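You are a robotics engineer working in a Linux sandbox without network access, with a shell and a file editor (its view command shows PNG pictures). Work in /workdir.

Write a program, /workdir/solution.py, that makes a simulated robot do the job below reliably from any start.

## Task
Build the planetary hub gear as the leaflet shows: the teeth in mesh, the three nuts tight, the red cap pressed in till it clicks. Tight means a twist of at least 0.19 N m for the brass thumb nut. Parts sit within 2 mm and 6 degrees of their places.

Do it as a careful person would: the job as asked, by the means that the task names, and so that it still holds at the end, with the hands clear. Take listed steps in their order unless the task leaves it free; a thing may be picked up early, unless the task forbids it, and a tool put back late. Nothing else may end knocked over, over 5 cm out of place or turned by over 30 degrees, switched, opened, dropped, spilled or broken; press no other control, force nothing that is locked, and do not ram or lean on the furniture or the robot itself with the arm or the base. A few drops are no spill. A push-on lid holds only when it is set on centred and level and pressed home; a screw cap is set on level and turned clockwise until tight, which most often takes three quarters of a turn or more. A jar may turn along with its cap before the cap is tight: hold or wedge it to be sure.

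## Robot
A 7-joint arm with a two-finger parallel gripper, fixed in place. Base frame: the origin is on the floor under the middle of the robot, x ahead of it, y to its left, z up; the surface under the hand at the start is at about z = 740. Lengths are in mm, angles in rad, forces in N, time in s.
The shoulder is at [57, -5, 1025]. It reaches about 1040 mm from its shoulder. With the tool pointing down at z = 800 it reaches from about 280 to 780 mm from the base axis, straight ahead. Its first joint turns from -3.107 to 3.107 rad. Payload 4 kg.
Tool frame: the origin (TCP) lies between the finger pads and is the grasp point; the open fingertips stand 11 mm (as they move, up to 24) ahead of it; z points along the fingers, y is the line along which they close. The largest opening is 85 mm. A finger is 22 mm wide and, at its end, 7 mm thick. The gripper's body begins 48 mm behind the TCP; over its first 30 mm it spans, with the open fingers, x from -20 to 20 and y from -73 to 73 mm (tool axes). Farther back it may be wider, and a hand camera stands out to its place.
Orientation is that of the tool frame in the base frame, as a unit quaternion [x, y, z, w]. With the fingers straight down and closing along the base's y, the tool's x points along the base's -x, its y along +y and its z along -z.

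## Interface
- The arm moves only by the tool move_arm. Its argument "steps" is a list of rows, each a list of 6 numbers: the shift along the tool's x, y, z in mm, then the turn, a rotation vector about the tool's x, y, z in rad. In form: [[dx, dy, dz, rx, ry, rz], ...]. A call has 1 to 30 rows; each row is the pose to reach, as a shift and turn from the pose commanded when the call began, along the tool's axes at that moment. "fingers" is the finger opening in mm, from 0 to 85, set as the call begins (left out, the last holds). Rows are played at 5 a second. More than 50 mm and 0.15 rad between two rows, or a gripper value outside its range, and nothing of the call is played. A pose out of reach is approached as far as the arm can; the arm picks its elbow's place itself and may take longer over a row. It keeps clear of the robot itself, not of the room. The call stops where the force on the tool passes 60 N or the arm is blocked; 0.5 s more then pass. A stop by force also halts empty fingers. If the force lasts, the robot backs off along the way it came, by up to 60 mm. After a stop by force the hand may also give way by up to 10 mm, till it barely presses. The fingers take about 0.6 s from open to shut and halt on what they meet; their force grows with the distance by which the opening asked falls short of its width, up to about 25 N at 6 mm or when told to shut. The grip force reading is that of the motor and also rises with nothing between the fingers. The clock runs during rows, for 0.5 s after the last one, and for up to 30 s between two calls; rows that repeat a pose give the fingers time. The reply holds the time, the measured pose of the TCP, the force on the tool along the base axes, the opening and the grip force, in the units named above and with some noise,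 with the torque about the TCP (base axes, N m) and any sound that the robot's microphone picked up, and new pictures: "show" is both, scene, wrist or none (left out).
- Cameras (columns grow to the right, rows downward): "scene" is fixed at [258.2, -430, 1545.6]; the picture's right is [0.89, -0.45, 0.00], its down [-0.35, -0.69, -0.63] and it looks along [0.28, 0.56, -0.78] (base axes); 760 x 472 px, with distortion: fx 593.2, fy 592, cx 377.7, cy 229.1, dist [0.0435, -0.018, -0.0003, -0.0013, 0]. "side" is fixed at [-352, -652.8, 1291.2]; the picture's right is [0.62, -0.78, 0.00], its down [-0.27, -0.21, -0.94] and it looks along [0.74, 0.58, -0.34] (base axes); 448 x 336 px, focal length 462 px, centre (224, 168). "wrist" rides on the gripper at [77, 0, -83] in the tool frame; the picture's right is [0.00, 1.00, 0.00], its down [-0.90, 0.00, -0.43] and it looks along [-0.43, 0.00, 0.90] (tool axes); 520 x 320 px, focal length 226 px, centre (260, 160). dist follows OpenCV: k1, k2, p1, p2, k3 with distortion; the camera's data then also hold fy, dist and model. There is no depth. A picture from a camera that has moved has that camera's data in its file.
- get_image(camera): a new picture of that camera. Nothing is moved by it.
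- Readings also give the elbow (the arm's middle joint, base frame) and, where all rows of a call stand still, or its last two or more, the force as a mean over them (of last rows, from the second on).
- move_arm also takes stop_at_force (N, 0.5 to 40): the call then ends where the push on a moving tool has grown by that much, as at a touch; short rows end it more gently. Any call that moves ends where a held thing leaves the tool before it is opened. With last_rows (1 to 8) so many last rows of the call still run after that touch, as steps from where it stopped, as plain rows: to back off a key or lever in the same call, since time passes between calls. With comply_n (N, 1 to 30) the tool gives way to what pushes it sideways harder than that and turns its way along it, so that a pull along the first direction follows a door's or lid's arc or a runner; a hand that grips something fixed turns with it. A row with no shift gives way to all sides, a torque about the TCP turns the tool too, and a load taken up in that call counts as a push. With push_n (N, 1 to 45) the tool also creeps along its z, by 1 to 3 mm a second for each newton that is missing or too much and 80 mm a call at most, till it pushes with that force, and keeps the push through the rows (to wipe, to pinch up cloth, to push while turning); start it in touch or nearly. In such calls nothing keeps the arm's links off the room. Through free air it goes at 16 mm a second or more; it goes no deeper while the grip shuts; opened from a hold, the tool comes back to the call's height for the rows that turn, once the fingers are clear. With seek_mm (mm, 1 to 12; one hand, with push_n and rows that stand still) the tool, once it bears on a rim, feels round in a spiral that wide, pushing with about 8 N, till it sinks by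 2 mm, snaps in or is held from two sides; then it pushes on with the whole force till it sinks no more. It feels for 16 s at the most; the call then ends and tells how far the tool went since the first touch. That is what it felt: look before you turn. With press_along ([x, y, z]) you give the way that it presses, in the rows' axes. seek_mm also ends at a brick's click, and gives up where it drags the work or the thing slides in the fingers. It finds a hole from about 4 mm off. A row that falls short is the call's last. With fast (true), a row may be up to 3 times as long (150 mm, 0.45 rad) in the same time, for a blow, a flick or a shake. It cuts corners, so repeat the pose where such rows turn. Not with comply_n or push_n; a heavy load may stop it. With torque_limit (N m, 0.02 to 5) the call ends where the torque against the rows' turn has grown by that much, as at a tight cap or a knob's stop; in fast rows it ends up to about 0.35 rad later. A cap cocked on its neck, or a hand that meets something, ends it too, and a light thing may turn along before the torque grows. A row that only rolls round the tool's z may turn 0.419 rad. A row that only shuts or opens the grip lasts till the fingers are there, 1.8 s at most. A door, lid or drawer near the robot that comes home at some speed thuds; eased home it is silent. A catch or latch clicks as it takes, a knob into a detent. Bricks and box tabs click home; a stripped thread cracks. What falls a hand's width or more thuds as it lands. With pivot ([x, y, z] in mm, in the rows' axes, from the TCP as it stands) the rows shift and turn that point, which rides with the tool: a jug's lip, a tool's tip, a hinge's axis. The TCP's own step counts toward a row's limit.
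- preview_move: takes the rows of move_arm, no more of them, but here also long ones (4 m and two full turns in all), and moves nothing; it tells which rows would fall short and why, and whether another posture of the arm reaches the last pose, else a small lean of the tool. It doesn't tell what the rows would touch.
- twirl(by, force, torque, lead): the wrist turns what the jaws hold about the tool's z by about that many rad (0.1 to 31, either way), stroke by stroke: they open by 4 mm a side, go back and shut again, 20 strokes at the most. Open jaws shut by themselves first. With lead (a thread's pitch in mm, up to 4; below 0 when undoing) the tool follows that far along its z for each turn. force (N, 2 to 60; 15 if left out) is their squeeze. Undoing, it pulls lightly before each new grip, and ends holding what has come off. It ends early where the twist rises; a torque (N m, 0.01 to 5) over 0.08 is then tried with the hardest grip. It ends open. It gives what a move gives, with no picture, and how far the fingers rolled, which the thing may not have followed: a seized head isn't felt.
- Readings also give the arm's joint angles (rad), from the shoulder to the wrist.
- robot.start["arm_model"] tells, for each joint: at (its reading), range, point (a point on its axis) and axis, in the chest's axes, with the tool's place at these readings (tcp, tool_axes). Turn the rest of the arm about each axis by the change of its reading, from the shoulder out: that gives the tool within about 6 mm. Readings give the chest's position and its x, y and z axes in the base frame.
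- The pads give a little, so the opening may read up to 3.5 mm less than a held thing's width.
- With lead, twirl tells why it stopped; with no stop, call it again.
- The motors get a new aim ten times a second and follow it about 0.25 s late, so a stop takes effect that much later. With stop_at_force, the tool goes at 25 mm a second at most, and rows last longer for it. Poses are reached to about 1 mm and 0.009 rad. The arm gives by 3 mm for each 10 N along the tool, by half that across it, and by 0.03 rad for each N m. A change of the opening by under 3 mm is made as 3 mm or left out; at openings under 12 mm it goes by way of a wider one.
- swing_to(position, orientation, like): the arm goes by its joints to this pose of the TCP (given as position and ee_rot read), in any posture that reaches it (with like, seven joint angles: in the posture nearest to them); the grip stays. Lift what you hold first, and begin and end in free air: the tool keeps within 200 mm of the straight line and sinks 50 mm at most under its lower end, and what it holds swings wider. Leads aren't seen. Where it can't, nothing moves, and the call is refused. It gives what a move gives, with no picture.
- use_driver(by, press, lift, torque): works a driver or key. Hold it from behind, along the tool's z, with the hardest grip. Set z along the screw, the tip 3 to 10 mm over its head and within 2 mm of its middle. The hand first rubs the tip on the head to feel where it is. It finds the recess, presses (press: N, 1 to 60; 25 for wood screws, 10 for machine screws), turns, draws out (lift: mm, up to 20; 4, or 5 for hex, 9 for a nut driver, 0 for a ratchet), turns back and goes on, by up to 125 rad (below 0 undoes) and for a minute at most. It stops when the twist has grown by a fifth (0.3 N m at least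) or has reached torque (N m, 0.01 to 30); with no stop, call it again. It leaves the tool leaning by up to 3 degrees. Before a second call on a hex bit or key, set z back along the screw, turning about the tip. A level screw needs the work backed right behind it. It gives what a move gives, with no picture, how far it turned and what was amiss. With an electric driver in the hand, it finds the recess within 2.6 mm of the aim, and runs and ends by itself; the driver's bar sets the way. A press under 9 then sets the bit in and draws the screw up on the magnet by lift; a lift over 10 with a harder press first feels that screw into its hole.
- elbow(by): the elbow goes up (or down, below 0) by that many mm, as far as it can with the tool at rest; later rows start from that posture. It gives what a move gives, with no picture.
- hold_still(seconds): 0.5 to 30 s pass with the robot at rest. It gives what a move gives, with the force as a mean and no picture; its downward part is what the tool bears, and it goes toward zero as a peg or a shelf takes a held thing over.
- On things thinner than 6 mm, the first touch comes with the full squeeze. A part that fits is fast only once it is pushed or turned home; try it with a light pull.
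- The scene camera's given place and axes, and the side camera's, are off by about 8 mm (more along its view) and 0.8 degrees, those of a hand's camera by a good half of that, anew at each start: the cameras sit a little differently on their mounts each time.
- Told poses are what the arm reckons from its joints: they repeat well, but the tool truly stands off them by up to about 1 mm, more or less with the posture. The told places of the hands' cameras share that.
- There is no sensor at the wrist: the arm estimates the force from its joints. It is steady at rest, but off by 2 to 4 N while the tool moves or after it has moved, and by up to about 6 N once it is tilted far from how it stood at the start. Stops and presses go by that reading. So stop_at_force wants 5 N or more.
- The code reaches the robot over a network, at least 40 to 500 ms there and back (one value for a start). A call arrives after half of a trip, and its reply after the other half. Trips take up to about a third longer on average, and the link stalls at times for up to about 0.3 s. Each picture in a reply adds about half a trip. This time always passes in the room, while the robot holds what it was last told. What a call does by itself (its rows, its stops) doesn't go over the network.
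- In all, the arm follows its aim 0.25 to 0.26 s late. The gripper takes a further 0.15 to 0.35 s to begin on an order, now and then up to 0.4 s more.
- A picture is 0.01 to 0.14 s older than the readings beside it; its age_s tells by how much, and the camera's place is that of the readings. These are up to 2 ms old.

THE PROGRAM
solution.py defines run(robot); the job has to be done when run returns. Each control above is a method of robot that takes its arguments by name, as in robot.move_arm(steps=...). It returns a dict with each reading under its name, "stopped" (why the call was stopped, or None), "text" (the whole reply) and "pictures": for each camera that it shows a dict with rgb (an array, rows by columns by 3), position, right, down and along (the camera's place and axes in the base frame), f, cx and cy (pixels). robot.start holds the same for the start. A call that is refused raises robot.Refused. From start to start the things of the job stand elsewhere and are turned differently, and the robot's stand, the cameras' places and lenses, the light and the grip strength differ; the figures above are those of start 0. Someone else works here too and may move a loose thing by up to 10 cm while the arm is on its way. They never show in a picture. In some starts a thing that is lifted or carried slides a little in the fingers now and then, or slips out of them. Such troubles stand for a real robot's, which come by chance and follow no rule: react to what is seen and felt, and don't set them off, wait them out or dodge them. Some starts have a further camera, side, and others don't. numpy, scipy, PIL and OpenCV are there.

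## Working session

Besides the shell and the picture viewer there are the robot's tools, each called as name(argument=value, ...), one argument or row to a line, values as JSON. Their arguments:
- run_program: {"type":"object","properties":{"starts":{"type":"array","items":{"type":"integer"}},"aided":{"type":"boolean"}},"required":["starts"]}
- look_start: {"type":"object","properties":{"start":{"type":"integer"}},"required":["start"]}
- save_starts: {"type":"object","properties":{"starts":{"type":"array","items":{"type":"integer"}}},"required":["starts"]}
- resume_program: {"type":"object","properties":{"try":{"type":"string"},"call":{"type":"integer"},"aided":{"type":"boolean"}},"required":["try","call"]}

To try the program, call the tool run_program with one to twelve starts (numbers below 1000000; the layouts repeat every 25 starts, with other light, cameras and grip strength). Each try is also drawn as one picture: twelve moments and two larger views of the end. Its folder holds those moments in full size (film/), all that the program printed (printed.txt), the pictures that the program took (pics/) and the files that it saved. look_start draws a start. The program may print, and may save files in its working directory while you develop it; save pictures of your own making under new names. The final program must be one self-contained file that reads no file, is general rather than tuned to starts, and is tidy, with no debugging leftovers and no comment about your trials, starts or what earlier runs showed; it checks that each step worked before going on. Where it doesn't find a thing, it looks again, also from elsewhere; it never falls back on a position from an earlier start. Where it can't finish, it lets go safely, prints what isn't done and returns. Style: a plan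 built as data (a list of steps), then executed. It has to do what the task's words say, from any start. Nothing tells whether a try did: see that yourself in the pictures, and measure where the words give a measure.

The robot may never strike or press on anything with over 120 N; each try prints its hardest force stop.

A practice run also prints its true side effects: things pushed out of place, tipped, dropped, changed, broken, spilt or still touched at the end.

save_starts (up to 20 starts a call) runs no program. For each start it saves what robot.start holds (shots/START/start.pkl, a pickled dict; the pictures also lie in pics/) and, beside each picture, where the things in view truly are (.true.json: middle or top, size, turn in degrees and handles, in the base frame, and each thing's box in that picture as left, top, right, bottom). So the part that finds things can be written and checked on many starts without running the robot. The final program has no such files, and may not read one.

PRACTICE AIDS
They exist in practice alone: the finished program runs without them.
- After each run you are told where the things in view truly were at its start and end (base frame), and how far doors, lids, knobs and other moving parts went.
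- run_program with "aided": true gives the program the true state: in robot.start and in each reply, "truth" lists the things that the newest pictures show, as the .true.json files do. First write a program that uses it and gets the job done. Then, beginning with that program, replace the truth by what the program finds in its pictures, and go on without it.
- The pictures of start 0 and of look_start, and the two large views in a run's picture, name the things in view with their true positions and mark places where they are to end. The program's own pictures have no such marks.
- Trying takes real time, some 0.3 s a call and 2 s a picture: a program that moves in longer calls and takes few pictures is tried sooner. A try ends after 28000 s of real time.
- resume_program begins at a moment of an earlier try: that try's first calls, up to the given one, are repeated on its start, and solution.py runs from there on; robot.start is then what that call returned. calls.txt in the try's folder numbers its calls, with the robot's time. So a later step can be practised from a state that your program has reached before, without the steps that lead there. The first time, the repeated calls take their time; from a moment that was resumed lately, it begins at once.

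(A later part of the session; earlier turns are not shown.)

run_program(
  starts=[50,51,52,53,54,55,56,57,58,59,60,68],
  aided=true,
)

```text
start 50: the program ran to its end; ended at 1015 s after 611 calls; force stops 1, the hardest at 60 N; side effects: none; picture: runs/021_start50/film.png
truly, at the start (base frame, mm): planet carrier middle [511.0, 132.0, 768.0], turned -166.0 degrees; black ring gear middle [698.0, 246.0, 749.0], turned 121.0 degrees; planet pin middle [528.0, 345.0, 766.0], turned -94.0 degrees; planet gear middle [641.0, -91.0, 752.0], turned 18.0 degrees; planet pin middle [526.0, 301.0, 766.0], turned -94.0 degrees; planet gear middle [396.0, -101.0, 752.0], turned 76.0 degrees; planet pin middle [523.0, 258.0, 766.0], turned -94.0 degrees; planet gear middle [749.0, 79.0, 752.0], turned -56.0 degrees; bronze thrust washer middle [552.0, -5.0, 756.0], turned -97.0 degrees; bronze thrust washer middle [547.0, -51.0, 756.0], turned -97.0 degrees; bronze thrust washer middle [541.0, -96.0, 756.0], turned -97.0 degrees; bronze thrust washer middle [535.0, -142.0, 756.0], turned -97.0 degrees; sun gear middle [460.0, -47.0, 752.0], turned -65.0 degrees; blue carrier cover middle [538.0, 534.0, 749.0], turned 93.0 degrees; brass thumb nut middle [366.0, 42.0, 751.0], turned -156.0 degrees; brass thumb nut middle [611.0, -243.0, 751.0], turned -176.0 degrees
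truly, at the end (base frame, mm): planet carrier middle [501.0, 117.0, 768.0], turned 174.0 degrees; black ring gear middle [502.0, 118.0, 761.0], turned 91.0 degrees; planet pin middle [498.0, 84.0, 765.0], turned -129.0 degrees; planet gear middle [641.0, -91.0, 752.0], turned 18.0 degrees; planet pin middle [474.0, 137.0, 765.0], turned -129.0 degrees; planet gear middle [396.0, -101.0, 752.0], turned 76.0 degrees; planet pin middle [532.0, 131.0, 765.0], turned -122.0 degrees; planet gear middle [749.0, 79.0, 752.0], turned -56.0 degrees; bronze thrust washer middle [533.0, 132.0, 756.0], turned -87.0 degrees; bronze thrust washer middle [493.0, 102.0, 757.0], turned 103.0 degrees; bronze thrust washer middle [498.0, 84.0, 756.0], turned -85.0 degrees; bronze thrust washer middle [475.0, 137.0, 756.0], turned -53.0 degrees; sun gear middle [460.0, -47.0, 752.0], turned -65.0 degrees; blue carrier cover middle [538.0, 534.0, 749.0], turned 93.0 degrees; brass thumb nut middle [366.0, 42.0, 751.0], turned -156.0 degrees; brass thumb nut middle [611.0, -243.0, 751.0], turned -176.0 degrees
['[576] STEP slip washer 4 on t 964.2 cpu 34.6'] 18 troubles PRINT Not done: slip washer 4 on; mesh planet 1 with the ring; mesh planet 2 wit

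start 51: the program ran to its end; ended at 1333 s after 643 calls; force stops 0; side effects: none; picture: runs/021_start51/film.png
truly, at the start (base frame, mm): planet carrier middle [658.0, 232.0, 768.0], turned 34.0 degrees; black ring gear middle [721.0, 420.0, 749.0], turned -90.0 degrees; planet pin middle [545.0, 467.0, 766.0], turned -76.0 degrees; planet gear middle [656.0, -33.0, 752.0], turned 15.0 degrees; planet pin middle [556.0, 424.0, 766.0], turned -76.0 degrees; planet gear middle [592.0, 45.0, 752.0], turned -96.0 degrees; planet pin middle [567.0, 382.0, 766.0], turned -76.0 degrees; planet gear middle [758.0, -23.0, 752.0], turned 170.0 degrees; bronze thrust washer middle [525.0, 86.0, 756.0], turned -90.0 degrees; bronze thrust washer middle [525.0, 40.0, 756.0], turned -90.0 degrees; bronze thrust washer middle [525.0, -6.0, 756.0], turned -90.0 degrees; bronze thrust washer middle [525.0, -52.0, 756.0], turned -90.0 degrees; sun gear middle [688.0, 58.0, 752.0], turned 153.0 degrees; blue carrier cover middle [544.0, 623.0, 749.0], turned -58.0 degrees; brass thumb nut middle [488.0, 218.0, 751.0], turned 48.0 degrees; brass thumb nut middle [421.0, 136.0, 751.0], turned -109.0 degrees
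truly, at the end (base frame, mm): planet carrier middle [659.0, 232.0, 768.0], turned 33.0 degrees; black ring gear middle [658.0, 232.0, 761.0], turned 114.0 degrees; planet pin middle [692.0, 234.0, 765.0], turned -96.0 degrees; planet gear middle [643.0, 202.0, 769.0], turned 35.0 degrees; planet pin middle [640.0, 260.0, 765.0], turned -91.0 degrees; planet gear middle [640.0, 260.0, 769.0], turned -84.0 degrees; planet pin middle [643.0, 202.0, 765.0], turned -89.0 degrees; planet gear middle [692.0, 234.0, 769.0], turned -131.0 degrees; bronze thrust washer middle [692.0, 234.0, 756.0], turned -46.0 degrees; bronze thrust washer middle [640.0, 260.0, 756.0], turned -67.0 degrees; bronze thrust washer middle [659.0, 232.0, 756.0], turned -56.0 degrees; bronze thrust washer middle [644.0, 201.0, 756.0], turned -102.0 degrees; sun gear middle [658.0, 232.0, 769.0], turned 143.0 degrees; blue carrier cover middle [658.0, 232.0, 791.0], turned -87.0 degrees; brass thumb nut middle [675.0, 265.0, 805.0], turned -101.0 degrees; brass thumb nut middle [622.0, 229.0, 805.0], turned 117.0 degrees
['[616] STEP press the cap in t 1263.2 cpu 24.7'] 7 troubles PRINT The hub gear is built.

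start 52: the program ran to its end; ended at 1123 s after 635 calls; force stops 0; side effects: none; picture: runs/021_start52/film.png
truly, at the start (base frame, mm): planet carrier middle [454.0, 164.0, 768.0], turned 16.0 degrees; black ring gear middle [740.0, 343.0, 749.0], turned 128.0 degrees; planet pin middle [556.0, 394.0, 766.0], turned -119.0 degrees; planet gear middle [761.0, -44.0, 752.0], turned -129.0 degrees; planet pin middle [534.0, 356.0, 766.0], turned -119.0 degrees; planet gear middle [646.0, 78.0, 752.0], turned -174.0 degrees; planet pin middle [513.0, 317.0, 766.0], turned -119.0 degrees; planet gear middle [678.0, -159.0, 752.0], turned -177.0 degrees; bronze thrust washer middle [609.0, 9.0, 756.0], turned -100.0 degrees; bronze thrust washer middle [601.0, -36.0, 756.0], turned -100.0 degrees; bronze thrust washer middle [592.0, -81.0, 756.0], turned -100.0 degrees; bronze thrust washer middle [584.0, -127.0, 756.0], turned -100.0 degrees; sun gear middle [723.0, 159.0, 752.0], turned -146.0 degrees; blue carrier cover middle [693.0, 540.0, 749.0], turned 86.0 degrees; brass thumb nut middle [521.0, -76.0, 751.0], turned 81.0 degrees; brass thumb nut middle [514.0, -139.0, 751.0], turned -96.0 degrees
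truly, at the end (base frame, mm): planet carrier middle [460.0, 162.0, 768.0], turned 13.0 degrees; black ring gear middle [459.0, 162.0, 761.0], turned -159.0 degrees; planet pin middle [492.0, 152.0, 765.0], turned -137.0 degrees; planet gear middle [761.0, -44.0, 752.0], turned -129.0 degrees; planet pin middle [435.0, 139.0, 765.0], turned -110.0 degrees; planet gear middle [646.0, 78.0, 752.0], turned -174.0 degrees; planet pin middle [452.0, 195.0, 765.0], turned -133.0 degrees; planet gear middle [678.0, -159.0, 752.0], turned -177.0 degrees; bronze thrust washer middle [452.0, 195.0, 756.0], turned -64.0 degrees; bronze thrust washer middle [444.0, 171.0, 756.0], turned 6.0 degrees; bronze thrust washer middle [491.0, 153.0, 756.0], turned -82.0 degrees; bronze thrust washer middle [435.0, 139.0, 756.0], turned -104.0 degrees; sun gear middle [723.0, 159.0, 752.0], turned -146.0 degrees; blue carrier cover middle [693.0, 540.0, 749.0], turned 86.0 degrees; brass thumb nut middle [521.0, -76.0, 751.0], turned 81.0 degrees; brass thumb nut middle [448.0, 176.0, 767.0], turned -119.0 degrees
['[602] STEP slip washer 4 on t 1059.4 cpu 35.8'] 17 troubles PRINT Not done: slip washer 4 on; mesh planet 1 with the ring; mesh planet 2 wit

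start 53: the program ran to its end; ended at 1267 s after 684 calls; force stops 0; side effects: none; picture: runs/021_start53/film.png
truly, at the start (base frame, mm): planet carrier middle [662.0, 237.0, 768.0], turned 99.0 degrees; black ring gear middle [653.0, 412.0, 749.0], turned -78.0 degrees; planet pin middle [487.0, 359.0, 766.0], turned -76.0 degrees; planet gear middle [774.0, 81.0, 752.0], turned -102.0 degrees; planet pin middle [498.0, 316.0, 766.0], turned -76.0 degrees; planet gear middle [681.0, 69.0, 752.0], turned -48.0 degrees; planet pin middle [509.0, 274.0, 766.0], turned -76.0 degrees; planet gear middle [705.0, -201.0, 752.0], turned -101.0 degrees; bronze thrust washer middle [492.0, 121.0, 756.0], turned -100.0 degrees; bronze thrust washer middle [485.0, 75.0, 756.0], turned -100.0 degrees; bronze thrust washer middle [477.0, 30.0, 756.0], turned -100.0 degrees; bronze thrust washer middle [470.0, -15.0, 756.0], turned -100.0 degrees; sun gear middle [688.0, -112.0, 752.0], turned 1.0 degrees; blue carrier cover middle [458.0, 621.0, 749.0], turned -132.0 degrees; brass thumb nut middle [635.0, -19.0, 751.0], turned 128.0 degrees; brass thumb nut middle [500.0, 209.0, 751.0], turned -125.0 degrees
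truly, at the end (base frame, mm): planet carrier middle [654.0, 237.0, 768.0], turned 103.0 degrees; black ring gear middle [654.0, 237.0, 761.0], turned -43.0 degrees; planet pin middle [664.0, 269.0, 765.0], turned -89.0 degrees; planet gear middle [774.0, 81.0, 752.0], turned -102.0 degrees; planet pin middle [621.0, 229.0, 765.0], turned -88.0 degrees; planet gear middle [681.0, 69.0, 752.0], turned -48.0 degrees; planet pin middle [677.0, 212.0, 765.0], turned -79.0 degrees; planet gear middle [705.0, -201.0, 752.0], turned -101.0 degrees; bronze thrust washer middle [619.0, 248.0, 756.0], turned -8.0 degrees; bronze thrust washer middle [665.0, 269.0, 756.0], turned -107.0 degrees; bronze thrust washer middle [622.0, 230.0, 757.0], turned -51.0 degrees; bronze thrust washer middle [678.0, 212.0, 756.0], turned -59.0 degrees; sun gear middle [688.0, -112.0, 752.0], turned 1.0 degrees; blue carrier cover middle [458.0, 621.0, 749.0], turned -132.0 degrees; brass thumb nut middle [635.0, -19.0, 751.0], turned 128.0 degrees; brass thumb nut middle [500.0, 209.0, 751.0], turned -125.0 degrees
['[649] STEP slip washer 4 on t 1212.1 cpu 45.8'] 20 troubles PRINT Not done: slip washer 4 on; mesh planet 1 with the ring; mesh planet 2 wit

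start 54: the program ran to its end; ended at 1067 s after 490 calls; force stops 0; side effects: none; picture: runs/021_start54/film.png
truly, at the start (base frame, mm): planet carrier middle [602.0, 274.0, 768.0], turned -88.0 degrees; black ring gear middle [645.0, 515.0, 749.0], turned 91.0 degrees; planet pin middle [489.0, 507.0, 766.0], turned -61.0 degrees; planet gear middle [334.0, 81.0, 752.0], turned -107.0 degrees; planet pin middle [511.0, 468.0, 766.0], turned -61.0 degrees; planet gear middle [631.0, 401.0, 752.0], turned -179.0 degrees; planet pin middle [532.0, 430.0, 766.0], turned -61.0 degrees; planet gear middle [755.0, 0.0, 752.0], turned 126.0 degrees; bronze thrust washer middle [520.0, 156.0, 756.0], turned -84.0 degrees; bronze thrust washer middle [525.0, 110.0, 756.0], turned -84.0 degrees; bronze thrust washer middle [529.0, 65.0, 756.0], turned -84.0 degrees; bronze thrust washer middle [533.0, 19.0, 756.0], turned -84.0 degrees; sun gear middle [607.0, 13.0, 752.0], turned 59.0 degrees; blue carrier cover middle [703.0, 678.0, 749.0], turned -160.0 degrees; brass thumb nut middle [715.0, -71.0, 751.0], turned -41.0 degrees; brass thumb nut middle [452.0, 23.0, 751.0], turned -10.0 degrees
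truly, at the end (base frame, mm): planet carrier middle [598.0, 268.0, 768.0], turned -89.0 degrees; black ring gear middle [599.0, 269.0, 761.0], turned 23.0 degrees; planet pin middle [632.0, 269.0, 765.0], turned -110.0 degrees; planet gear middle [581.0, 298.0, 769.0], turned 26.0 degrees; planet pin middle [581.0, 298.0, 765.0], turned -78.0 degrees; planet gear middle [582.0, 239.0, 769.0], turned 170.0 degrees; planet pin middle [582.0, 239.0, 765.0], turned -45.0 degrees; planet gear middle [632.0, 269.0, 769.0], turned -69.0 degrees; bronze thrust washer middle [582.0, 239.0, 756.0], turned -100.0 degrees; bronze thrust washer middle [598.0, 268.0, 756.0], turned -55.0 degrees; bronze thrust washer middle [581.0, 298.0, 756.0], turned -54.0 degrees; bronze thrust washer middle [632.0, 269.0, 756.0], turned -66.0 degrees; sun gear middle [599.0, 269.0, 769.0], turned 89.0 degrees; blue carrier cover middle [598.0, 270.0, 791.0], turned 151.0 degrees; brass thumb nut middle [616.0, 301.0, 805.0], turned -153.0 degrees; brass thumb nut middle [561.0, 268.0, 805.0], turned -129.0 degrees
['[454] STEP press the cap in t 941.4 cpu 17.0'] 3 troubles PRINT The hub gear is built.

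start 55: the program ran to its end; ended at 4121 s after 2223 calls; force stops 0; side effects: none; picture: runs/021_start55/film.png
truly, at the start (base frame, mm): planet carrier middle [609.0, 121.0, 768.0], turned 83.0 degrees; black ring gear middle [647.0, 284.0, 749.0], turned -90.0 degrees; planet pin middle [425.0, 270.0, 766.0], turned -56.0 degrees; planet gear middle [643.0, -66.0, 752.0], turned -157.0 degrees; planet pin middle [450.0, 233.0, 766.0], turned -56.0 degrees; planet gear middle [463.0, 68.0, 752.0], turned 84.0 degrees; planet pin middle [474.0, 197.0, 766.0], turned -56.0 degrees; planet gear middle [391.0, -215.0, 752.0], turned -2.0 degrees; bronze thrust washer middle [469.0, -10.0, 756.0], turned -95.0 degrees; bronze thrust washer middle [465.0, -56.0, 756.0], turned -95.0 degrees; bronze thrust washer middle [461.0, -102.0, 756.0], turned -95.0 degrees; bronze thrust washer middle [457.0, -148.0, 756.0], turned -95.0 degrees; sun gear middle [821.0, -143.0, 752.0], turned 110.0 degrees; blue carrier cover middle [755.0, 435.0, 749.0], turned -42.0 degrees; brass thumb nut middle [619.0, -125.0, 751.0], turned -159.0 degrees; brass thumb nut middle [736.0, -170.0, 751.0], turned -74.0 degrees
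truly, at the end (base frame, mm): planet carrier middle [610.0, 121.0, 768.0], turned 84.0 degrees; black ring gear middle [610.0, 121.0, 761.0], turned -92.0 degrees; planet pin middle [630.0, 149.0, 765.0], turned -87.0 degrees; planet gear middle [630.0, 148.0, 769.0], turned -174.0 degrees; planet pin middle [577.0, 125.0, 765.0], turned -75.0 degrees; planet gear middle [577.0, 126.0, 769.0], turned 90.0 degrees; planet pin middle [623.0, 91.0, 765.0], turned -40.0 degrees; planet gear middle [390.0, 373.0, 761.0], turned -111.0 degrees; bronze thrust washer middle [623.0, 90.0, 756.0], turned -78.0 degrees; bronze thrust washer middle [610.0, 122.0, 756.0], turned -75.0 degrees; sun gear middle [821.0, -143.0, 752.0], turned 110.0 degrees; blue carrier cover middle [755.0, 435.0, 749.0], turned -42.0 degrees; brass thumb nut middle [619.0, -125.0, 751.0], turned -159.0 degrees; brass thumb nut middle [736.0, -170.0, 751.0], turned -74.0 degrees; brass thumb nut middle [614.0, -254.0, 751.0], turned 109.0 degrees; red hub cap middle [543.0, -274.0, 749.0], turned -57.0 degrees
['[2032] STEP mesh planet 3 with the ring t 3772.2 cpu 301.5'] 15 troubles PRINT Not done: mesh planet 3 with the ring; mesh the sun with the planets; put

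start 56: the program ran to its end; ended at 1514 s after 836 calls; force stops 0; side effects: none; picture: runs/021_start56/film.png
truly, at the start (base frame, mm): planet carrier middle [612.0, 189.0, 768.0], turned -85.0 degrees; black ring gear middle [677.0, 357.0, 749.0], turned 102.0 degrees; planet pin middle [485.0, 318.0, 766.0], turned -113.0 degrees; planet gear middle [746.0, 12.0, 752.0], turned -38.0 degrees; planet pin middle [468.0, 278.0, 766.0], turned -113.0 degrees; planet gear middle [581.0, -187.0, 752.0], turned 123.0 degrees; planet pin middle [451.0, 237.0, 766.0], turned -113.0 degrees; planet gear middle [386.0, 165.0, 752.0], turned 11.0 degrees; bronze thrust washer middle [476.0, 50.0, 756.0], turned -84.0 degrees; bronze thrust washer middle [480.0, 4.0, 756.0], turned -84.0 degrees; bronze thrust washer middle [485.0, -42.0, 756.0], turned -84.0 degrees; bronze thrust washer middle [489.0, -88.0, 756.0], turned -84.0 degrees; sun gear middle [695.0, -110.0, 752.0], turned -32.0 degrees; blue carrier cover middle [571.0, 650.0, 749.0], turned 103.0 degrees; brass thumb nut middle [720.0, 240.0, 751.0], turned 180.0 degrees; brass thumb nut middle [663.0, 36.0, 751.0], turned -77.0 degrees
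truly, at the end (base frame, mm): planet carrier middle [588.0, 189.0, 768.0], turned -68.0 degrees; black ring gear middle [588.0, 190.0, 761.0], turned 98.0 degrees; planet pin middle [584.0, 156.0, 765.0], turned -123.0 degrees; planet gear middle [620.0, 202.0, 769.0], turned -136.0 degrees; planet pin middle [562.0, 210.0, 765.0], turned -104.0 degrees; planet gear middle [561.0, 210.0, 769.0], turned 175.0 degrees; planet pin middle [620.0, 202.0, 765.0], turned -116.0 degrees; planet gear middle [584.0, 156.0, 769.0], turned 7.0 degrees; sun gear middle [588.0, 189.0, 769.0], turned 12.0 degrees; blue carrier cover middle [588.0, 189.0, 791.0], turned 53.0 degrees; brass thumb nut middle [554.0, 176.0, 805.0], turned 38.0 degrees; brass thumb nut middle [594.0, 226.0, 805.0], turned 83.0 degrees; brass thumb nut middle [858.0, -141.0, 751.0], turned 80.0 degrees; red hub cap middle [397.0, -65.0, 749.0], turned 75.0 degrees; pin block middle [469.0, 278.0, 749.0], turned -113.0 degrees; washer board middle [482.0, -19.0, 747.0], turned -84.0 degrees
['[799] STEP start nut 3 on its stud t 1453.0 cpu 52.3'] 17 troubles PRINT Not done: start nut 3 on its stud; press the cap in

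start 57: the program ran to its end; ended at 981 s after 561 calls; force stops 0; side effects: none; picture: runs/021_start57/film.png
truly, at the start (base frame, mm): planet carrier middle [663.0, 339.0, 768.0], turned -90.0 degrees; black ring gear middle [730.0, 518.0, 749.0], turned 105.0 degrees; planet pin middle [540.0, 562.0, 766.0], turned -78.0 degrees; planet gear middle [672.0, 1.0, 752.0], turned -81.0 degrees; planet pin middle [549.0, 519.0, 766.0], turned -78.0 degrees; planet gear middle [791.0, 174.0, 752.0], turned 29.0 degrees; planet pin middle [558.0, 476.0, 766.0], turned -78.0 degrees; planet gear middle [683.0, 220.0, 752.0], turned 80.0 degrees; bronze thrust washer middle [554.0, 211.0, 756.0], turned -90.0 degrees; bronze thrust washer middle [554.0, 165.0, 756.0], turned -90.0 degrees; bronze thrust washer middle [554.0, 119.0, 756.0], turned -90.0 degrees; bronze thrust washer middle [554.0, 73.0, 756.0], turned -90.0 degrees; sun gear middle [784.0, 2.0, 752.0], turned -135.0 degrees; blue carrier cover middle [554.0, 684.0, 749.0], turned 66.0 degrees; brass thumb nut middle [472.0, 359.0, 751.0], turned -175.0 degrees; brass thumb nut middle [526.0, 397.0, 751.0], turned -55.0 degrees
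truly, at the end (base frame, mm): planet carrier middle [644.0, 311.0, 768.0], turned -91.0 degrees; black ring gear middle [644.0, 311.0, 761.0], turned 47.0 degrees; planet pin middle [677.0, 310.0, 765.0], turned -80.0 degrees; planet gear middle [672.0, 1.0, 752.0], turned -81.0 degrees; planet pin middle [628.0, 340.0, 765.0], turned -103.0 degrees; planet gear middle [791.0, 174.0, 752.0], turned 29.0 degrees; planet pin middle [626.0, 282.0, 765.0], turned -64.0 degrees; planet gear middle [683.0, 220.0, 752.0], turned 80.0 degrees; bronze thrust washer middle [627.0, 340.0, 756.0], turned -66.0 degrees; bronze thrust washer middle [677.0, 310.0, 756.0], turned -20.0 degrees; bronze thrust washer middle [656.0, 324.0, 756.0], turned -37.0 degrees; bronze thrust washer middle [626.0, 282.0, 756.0], turned -101.0 degrees; sun gear middle [784.0, 2.0, 752.0], turned -135.0 degrees; blue carrier cover middle [554.0, 684.0, 749.0], turned 66.0 degrees; brass thumb nut middle [472.0, 359.0, 751.0], turned -175.0 degrees; brass thumb nut middle [526.0, 397.0, 751.0], turned -55.0 degrees
['[532] STEP slip washer 4 on t 935.3 cpu 34.1'] 14 troubles PRINT Not done: slip washer 4 on; mesh planet 1 with the ring; mesh planet 2 wit

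start 58: the program ran to its end; ended at 1204 s after 641 calls; force stops 0; side effects: none; picture: runs/021_start58/film.png
truly, at the start (base frame, mm): planet carrier middle [582.0, 243.0, 768.0], turned -92.0 degrees; black ring gear middle [677.0, 430.0, 749.0], turned 1.0 degrees; planet pin middle [406.0, 408.0, 766.0], turned -57.0 degrees; planet gear middle [649.0, -68.0, 752.0], turned 155.0 degrees; planet pin middle [429.0, 371.0, 766.0], turned -57.0 degrees; planet gear middle [652.0, 41.0, 752.0], turned -148.0 degrees; planet pin middle [453.0, 334.0, 766.0], turned -57.0 degrees; planet gear middle [777.0, 25.0, 752.0], turned -171.0 degrees; bronze thrust washer middle [572.0, 121.0, 756.0], turned -103.0 degrees; bronze thrust washer middle [562.0, 76.0, 756.0], turned -103.0 degrees; bronze thrust washer middle [551.0, 32.0, 756.0], turned -103.0 degrees; bronze thrust washer middle [541.0, -13.0, 756.0], turned -103.0 degrees; sun gear middle [650.0, -182.0, 752.0], turned -10.0 degrees; blue carrier cover middle [404.0, 519.0, 749.0], turned -73.0 degrees; brass thumb nut middle [745.0, 206.0, 751.0], turned -161.0 degrees; brass thumb nut middle [441.0, 232.0, 751.0], turned -36.0 degrees
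truly, at the end (base frame, mm): planet carrier middle [580.0, 241.0, 768.0], turned -93.0 degrees; black ring gear middle [579.0, 242.0, 761.0], turned 136.0 degrees; planet pin middle [564.0, 271.0, 765.0], turned -81.0 degrees; planet gear middle [613.0, 239.0, 769.0], turned -177.0 degrees; planet pin middle [562.0, 212.0, 765.0], turned -80.0 degrees; planet gear middle [564.0, 271.0, 769.0], turned -131.0 degrees; planet pin middle [613.0, 239.0, 765.0], turned -75.0 degrees; planet gear middle [562.0, 212.0, 769.0], turned -107.0 degrees; bronze thrust washer middle [580.0, 241.0, 756.0], turned -55.0 degrees; bronze thrust washer middle [564.0, 271.0, 756.0], turned -69.0 degrees; bronze thrust washer middle [613.0, 240.0, 756.0], turned -68.0 degrees; sun gear middle [580.0, 241.0, 769.0], turned 37.0 degrees; blue carrier cover middle [579.0, 242.0, 791.0], turned -93.0 degrees; brass thumb nut middle [597.0, 208.0, 805.0], turned 15.0 degrees; brass thumb nut middle [543.0, 242.0, 805.0], turned 169.0 degrees; brass thumb nut middle [600.0, 272.0, 805.0], turned -13.0 degrees
['[584] STEP press the cap in t 1086.0 cpu 33.6'] 8 troubles PRINT The hub gear is built.

start 59: the program ran to its end; ended at 1259 s after 732 calls; force stops 1, the hardest at 60 N; side effects: none; picture: runs/021_start59/film.png
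truly, at the start (base frame, mm): planet carrier middle [575.0, 103.0, 768.0], turned -87.0 degrees; black ring gear middle [717.0, 341.0, 749.0], turned 159.0 degrees; planet pin middle [587.0, 320.0, 766.0], turned -102.0 degrees; planet gear middle [386.0, 90.0, 752.0], turned 168.0 degrees; planet pin middle [577.0, 277.0, 766.0], turned -102.0 degrees; planet gear middle [347.0, -107.0, 752.0], turned 111.0 degrees; planet pin middle [568.0, 234.0, 766.0], turned -102.0 degrees; planet gear middle [335.0, -17.0, 752.0], turned -180.0 degrees; bronze thrust washer middle [547.0, -49.0, 756.0], turned -86.0 degrees; bronze thrust washer middle [550.0, -95.0, 756.0], turned -86.0 degrees; bronze thrust washer middle [554.0, -141.0, 756.0], turned -86.0 degrees; bronze thrust washer middle [557.0, -187.0, 756.0], turned -86.0 degrees; sun gear middle [653.0, -238.0, 752.0], turned 100.0 degrees; blue carrier cover middle [665.0, 550.0, 749.0], turned 49.0 degrees; brass thumb nut middle [721.0, 82.0, 751.0], turned -130.0 degrees; brass thumb nut middle [768.0, -94.0, 751.0], turned 19.0 degrees
truly, at the end (base frame, mm): planet carrier middle [567.0, 107.0, 768.0], turned -89.0 degrees; black ring gear middle [567.0, 107.0, 761.0], turned 168.0 degrees; planet pin middle [551.0, 77.0, 765.0], turned -122.0 degrees; planet gear middle [386.0, 90.0, 752.0], turned 168.0 degrees; planet pin middle [550.0, 136.0, 765.0], turned -112.0 degrees; planet gear middle [347.0, -107.0, 752.0], turned 111.0 degrees; planet pin middle [601.0, 108.0, 765.0], turned -118.0 degrees; planet gear middle [335.0, -17.0, 752.0], turned -180.0 degrees; bronze thrust washer middle [550.0, 136.0, 756.0], turned -71.0 degrees; bronze thrust washer middle [601.0, 108.0, 756.0], turned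 -116.0 degrees; bronze thrust washer middle [568.0, 70.0, 756.0], turned -155.0 degrees; bronze thrust washer middle [551.0, 78.0, 757.0], turned -92.0 degrees; sun gear middle [653.0, -238.0, 752.0], turned 100.0 degrees; blue carrier cover middle [665.0, 550.0, 749.0], turned 49.0 degrees; brass thumb nut middle [721.0, 82.0, 751.0], turned -130.0 degrees; brass thumb nut middle [768.0, -94.0, 751.0], turned 19.0 degrees
['[699] STEP slip washer 4 on t 1209.2 cpu 47.2'] 23 troubles PRINT Not done: slip washer 4 on; mesh planet 1 with the ring; mesh planet 2 wit

start 60: the program ran to its end; ended at 1303 s after 710 calls; force stops 0; side effects: none; picture: runs/021_start60/film.png
truly, at the start (base frame, mm): planet carrier middle [591.0, 172.0, 768.0], turned 180.0 degrees; black ring gear middle [687.0, 434.0, 749.0], turned 165.0 degrees; planet pin middle [471.0, 382.0, 766.0], turned -82.0 degrees; planet gear middle [551.0, -207.0, 752.0], turned -34.0 degrees; planet pin middle [477.0, 338.0, 766.0], turned -82.0 degrees; planet gear middle [866.0, -128.0, 752.0], turned -63.0 degrees; planet pin middle [484.0, 295.0, 766.0], turned -82.0 degrees; planet gear middle [628.0, 13.0, 752.0], turned 5.0 degrees; bronze thrust washer middle [499.0, 30.0, 756.0], turned -80.0 degrees; bronze thrust washer middle [507.0, -15.0, 756.0], turned -80.0 degrees; bronze thrust washer middle [515.0, -61.0, 756.0], turned -80.0 degrees; bronze thrust washer middle [524.0, -106.0, 756.0], turned -80.0 degrees; sun gear middle [652.0, -133.0, 752.0], turned -129.0 degrees; blue carrier cover middle [516.0, 590.0, 749.0], turned 142.0 degrees; brass thumb nut middle [354.0, -81.0, 751.0], turned 65.0 degrees; brass thumb nut middle [717.0, 308.0, 751.0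], turned 90.0 degrees
truly, at the end (base frame, mm): planet carrier middle [591.0, 172.0, 768.0], turned 180.0 degrees; black ring gear middle [591.0, 172.0, 761.0], turned 158.0 degrees; planet pin middle [621.0, 189.0, 765.0], turned -102.0 degrees; planet gear middle [621.0, 189.0, 769.0], turned 17.0 degrees; planet pin middle [562.0, 189.0, 765.0], turned -98.0 degrees; planet gear middle [592.0, 138.0, 769.0], turned -30.0 degrees; planet pin middle [591.0, 138.0, 765.0], turned -102.0 degrees; planet gear middle [563.0, 189.0, 769.0], turned 42.0 degrees; bronze thrust washer middle [591.0, 172.0, 756.0], turned 167.0 degrees; bronze thrust washer middle [620.0, 189.0, 756.0], turned -77.0 degrees; bronze thrust washer middle [591.0, 138.0, 756.0], turned -78.0 degrees; bronze thrust washer middle [562.0, 189.0, 756.0], turned -30.0 degrees; sun gear middle [592.0, 172.0, 769.0], turned -165.0 degrees; blue carrier cover middle [592.0, 171.0, 791.0], turned 60.0 degrees; brass thumb nut middle [623.0, 153.0, 805.0], turned -50.0 degrees; brass thumb nut middle [559.0, 154.0, 805.0], turned 153.0 degrees
['[685] STEP press the cap in t 1242.2 cpu 40.6'] 13 troubles PRINT The hub gear is built.

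start 68: the program ran to its end; ended at 1424 s after 759 calls; force stops 0; side effects: none; picture: runs/021_start68/film.png
truly, at the start (base frame, mm): planet carrier middle [690.0, 293.0, 768.0], turned 98.0 degrees; black ring gear middle [657.0, 450.0, 749.0], turned -90.0 degrees; planet pin middle [484.0, 428.0, 766.0], turned -109.0 degrees; planet gear middle [535.0, -158.0, 752.0], turned 60.0 degrees; planet pin middle [469.0, 387.0, 766.0], turned -109.0 degrees; planet gear middle [605.0, 170.0, 752.0], turned 91.0 degrees; planet pin middle [455.0, 345.0, 766.0], turned -109.0 degrees; planet gear middle [727.0, -112.0, 752.0], turned -140.0 degrees; bronze thrust washer middle [525.0, 218.0, 756.0], turned -86.0 degrees; bronze thrust washer middle [528.0, 172.0, 756.0], turned -86.0 degrees; bronze thrust washer middle [531.0, 126.0, 756.0], turned -86.0 degrees; bronze thrust washer middle [534.0, 80.0, 756.0], turned -86.0 degrees; sun gear middle [382.0, 137.0, 752.0], turned 166.0 degrees; blue carrier cover middle [798.0, 585.0, 749.0], turned 98.0 degrees; brass thumb nut middle [457.0, -21.0, 751.0], turned -18.0 degrees; brass thumb nut middle [606.0, -20.0, 751.0], turned -175.0 degrees
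truly, at the end (base frame, mm): planet carrier middle [664.0, 281.0, 768.0], turned 101.0 degrees; black ring gear middle [664.0, 281.0, 761.0], turned -64.0 degrees; planet pin middle [687.0, 256.0, 765.0], turned -134.0 degrees; planet gear middle [675.0, 313.0, 769.0], turned 112.0 degrees; planet pin middle [631.0, 275.0, 765.0], turned -135.0 degrees; planet gear middle [631.0, 275.0, 769.0], turned 88.0 degrees; planet pin middle [675.0, 313.0, 765.0], turned -81.0 degrees; planet gear middle [686.0, 255.0, 769.0], turned -104.0 degrees; bronze thrust washer middle [675.0, 313.0, 756.0], turned -91.0 degrees; bronze thrust washer middle [687.0, 256.0, 756.0], turned -67.0 degrees; bronze thrust washer middle [664.0, 281.0, 756.0], turned -52.0 degrees; bronze thrust washer middle [631.0, 275.0, 756.0], turned -55.0 degrees; sun gear middle [664.0, 281.0, 769.0], turned 170.0 degrees; blue carrier cover middle [665.0, 281.0, 791.0], turned 101.0 degrees; brass thumb nut middle [652.0, 246.0, 805.0], turned -136.0 degrees; brass thumb nut middle [640.0, 309.0, 805.0], turned 78.0 degrees
['[714] STEP start nut 3 on its stud t 1339.6 cpu 28.8'] 16 troubles PRINT Not done: start nut 3 on its stud; press the cap in
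```

```bash
cd /workdir; ls; wc -l src/*.py; ls runs | tail -15
```

```text
mk.sh
pics
resume.sh
runs
shots
solution.py
src
src_v1
src_v2
src_v3
src_v4
start0
tmp
    57 src/a_head.py
    90 src/b_outline.py
   288 src/b_see.py
   215 src/c_arm.py
   123 src/d_parts.py
   131 src/e_scene.py
   462 src/f_hand.py
   487 src/g_job.py
    63 src/z_dev.py
  1916 total
020_start40
020_start43
020_start44
021_start50
021_start51
021_start52
021_start53
021_start54
021_start55
021_start56
021_start57
021_start58
021_start59
021_start60
021_start68
```

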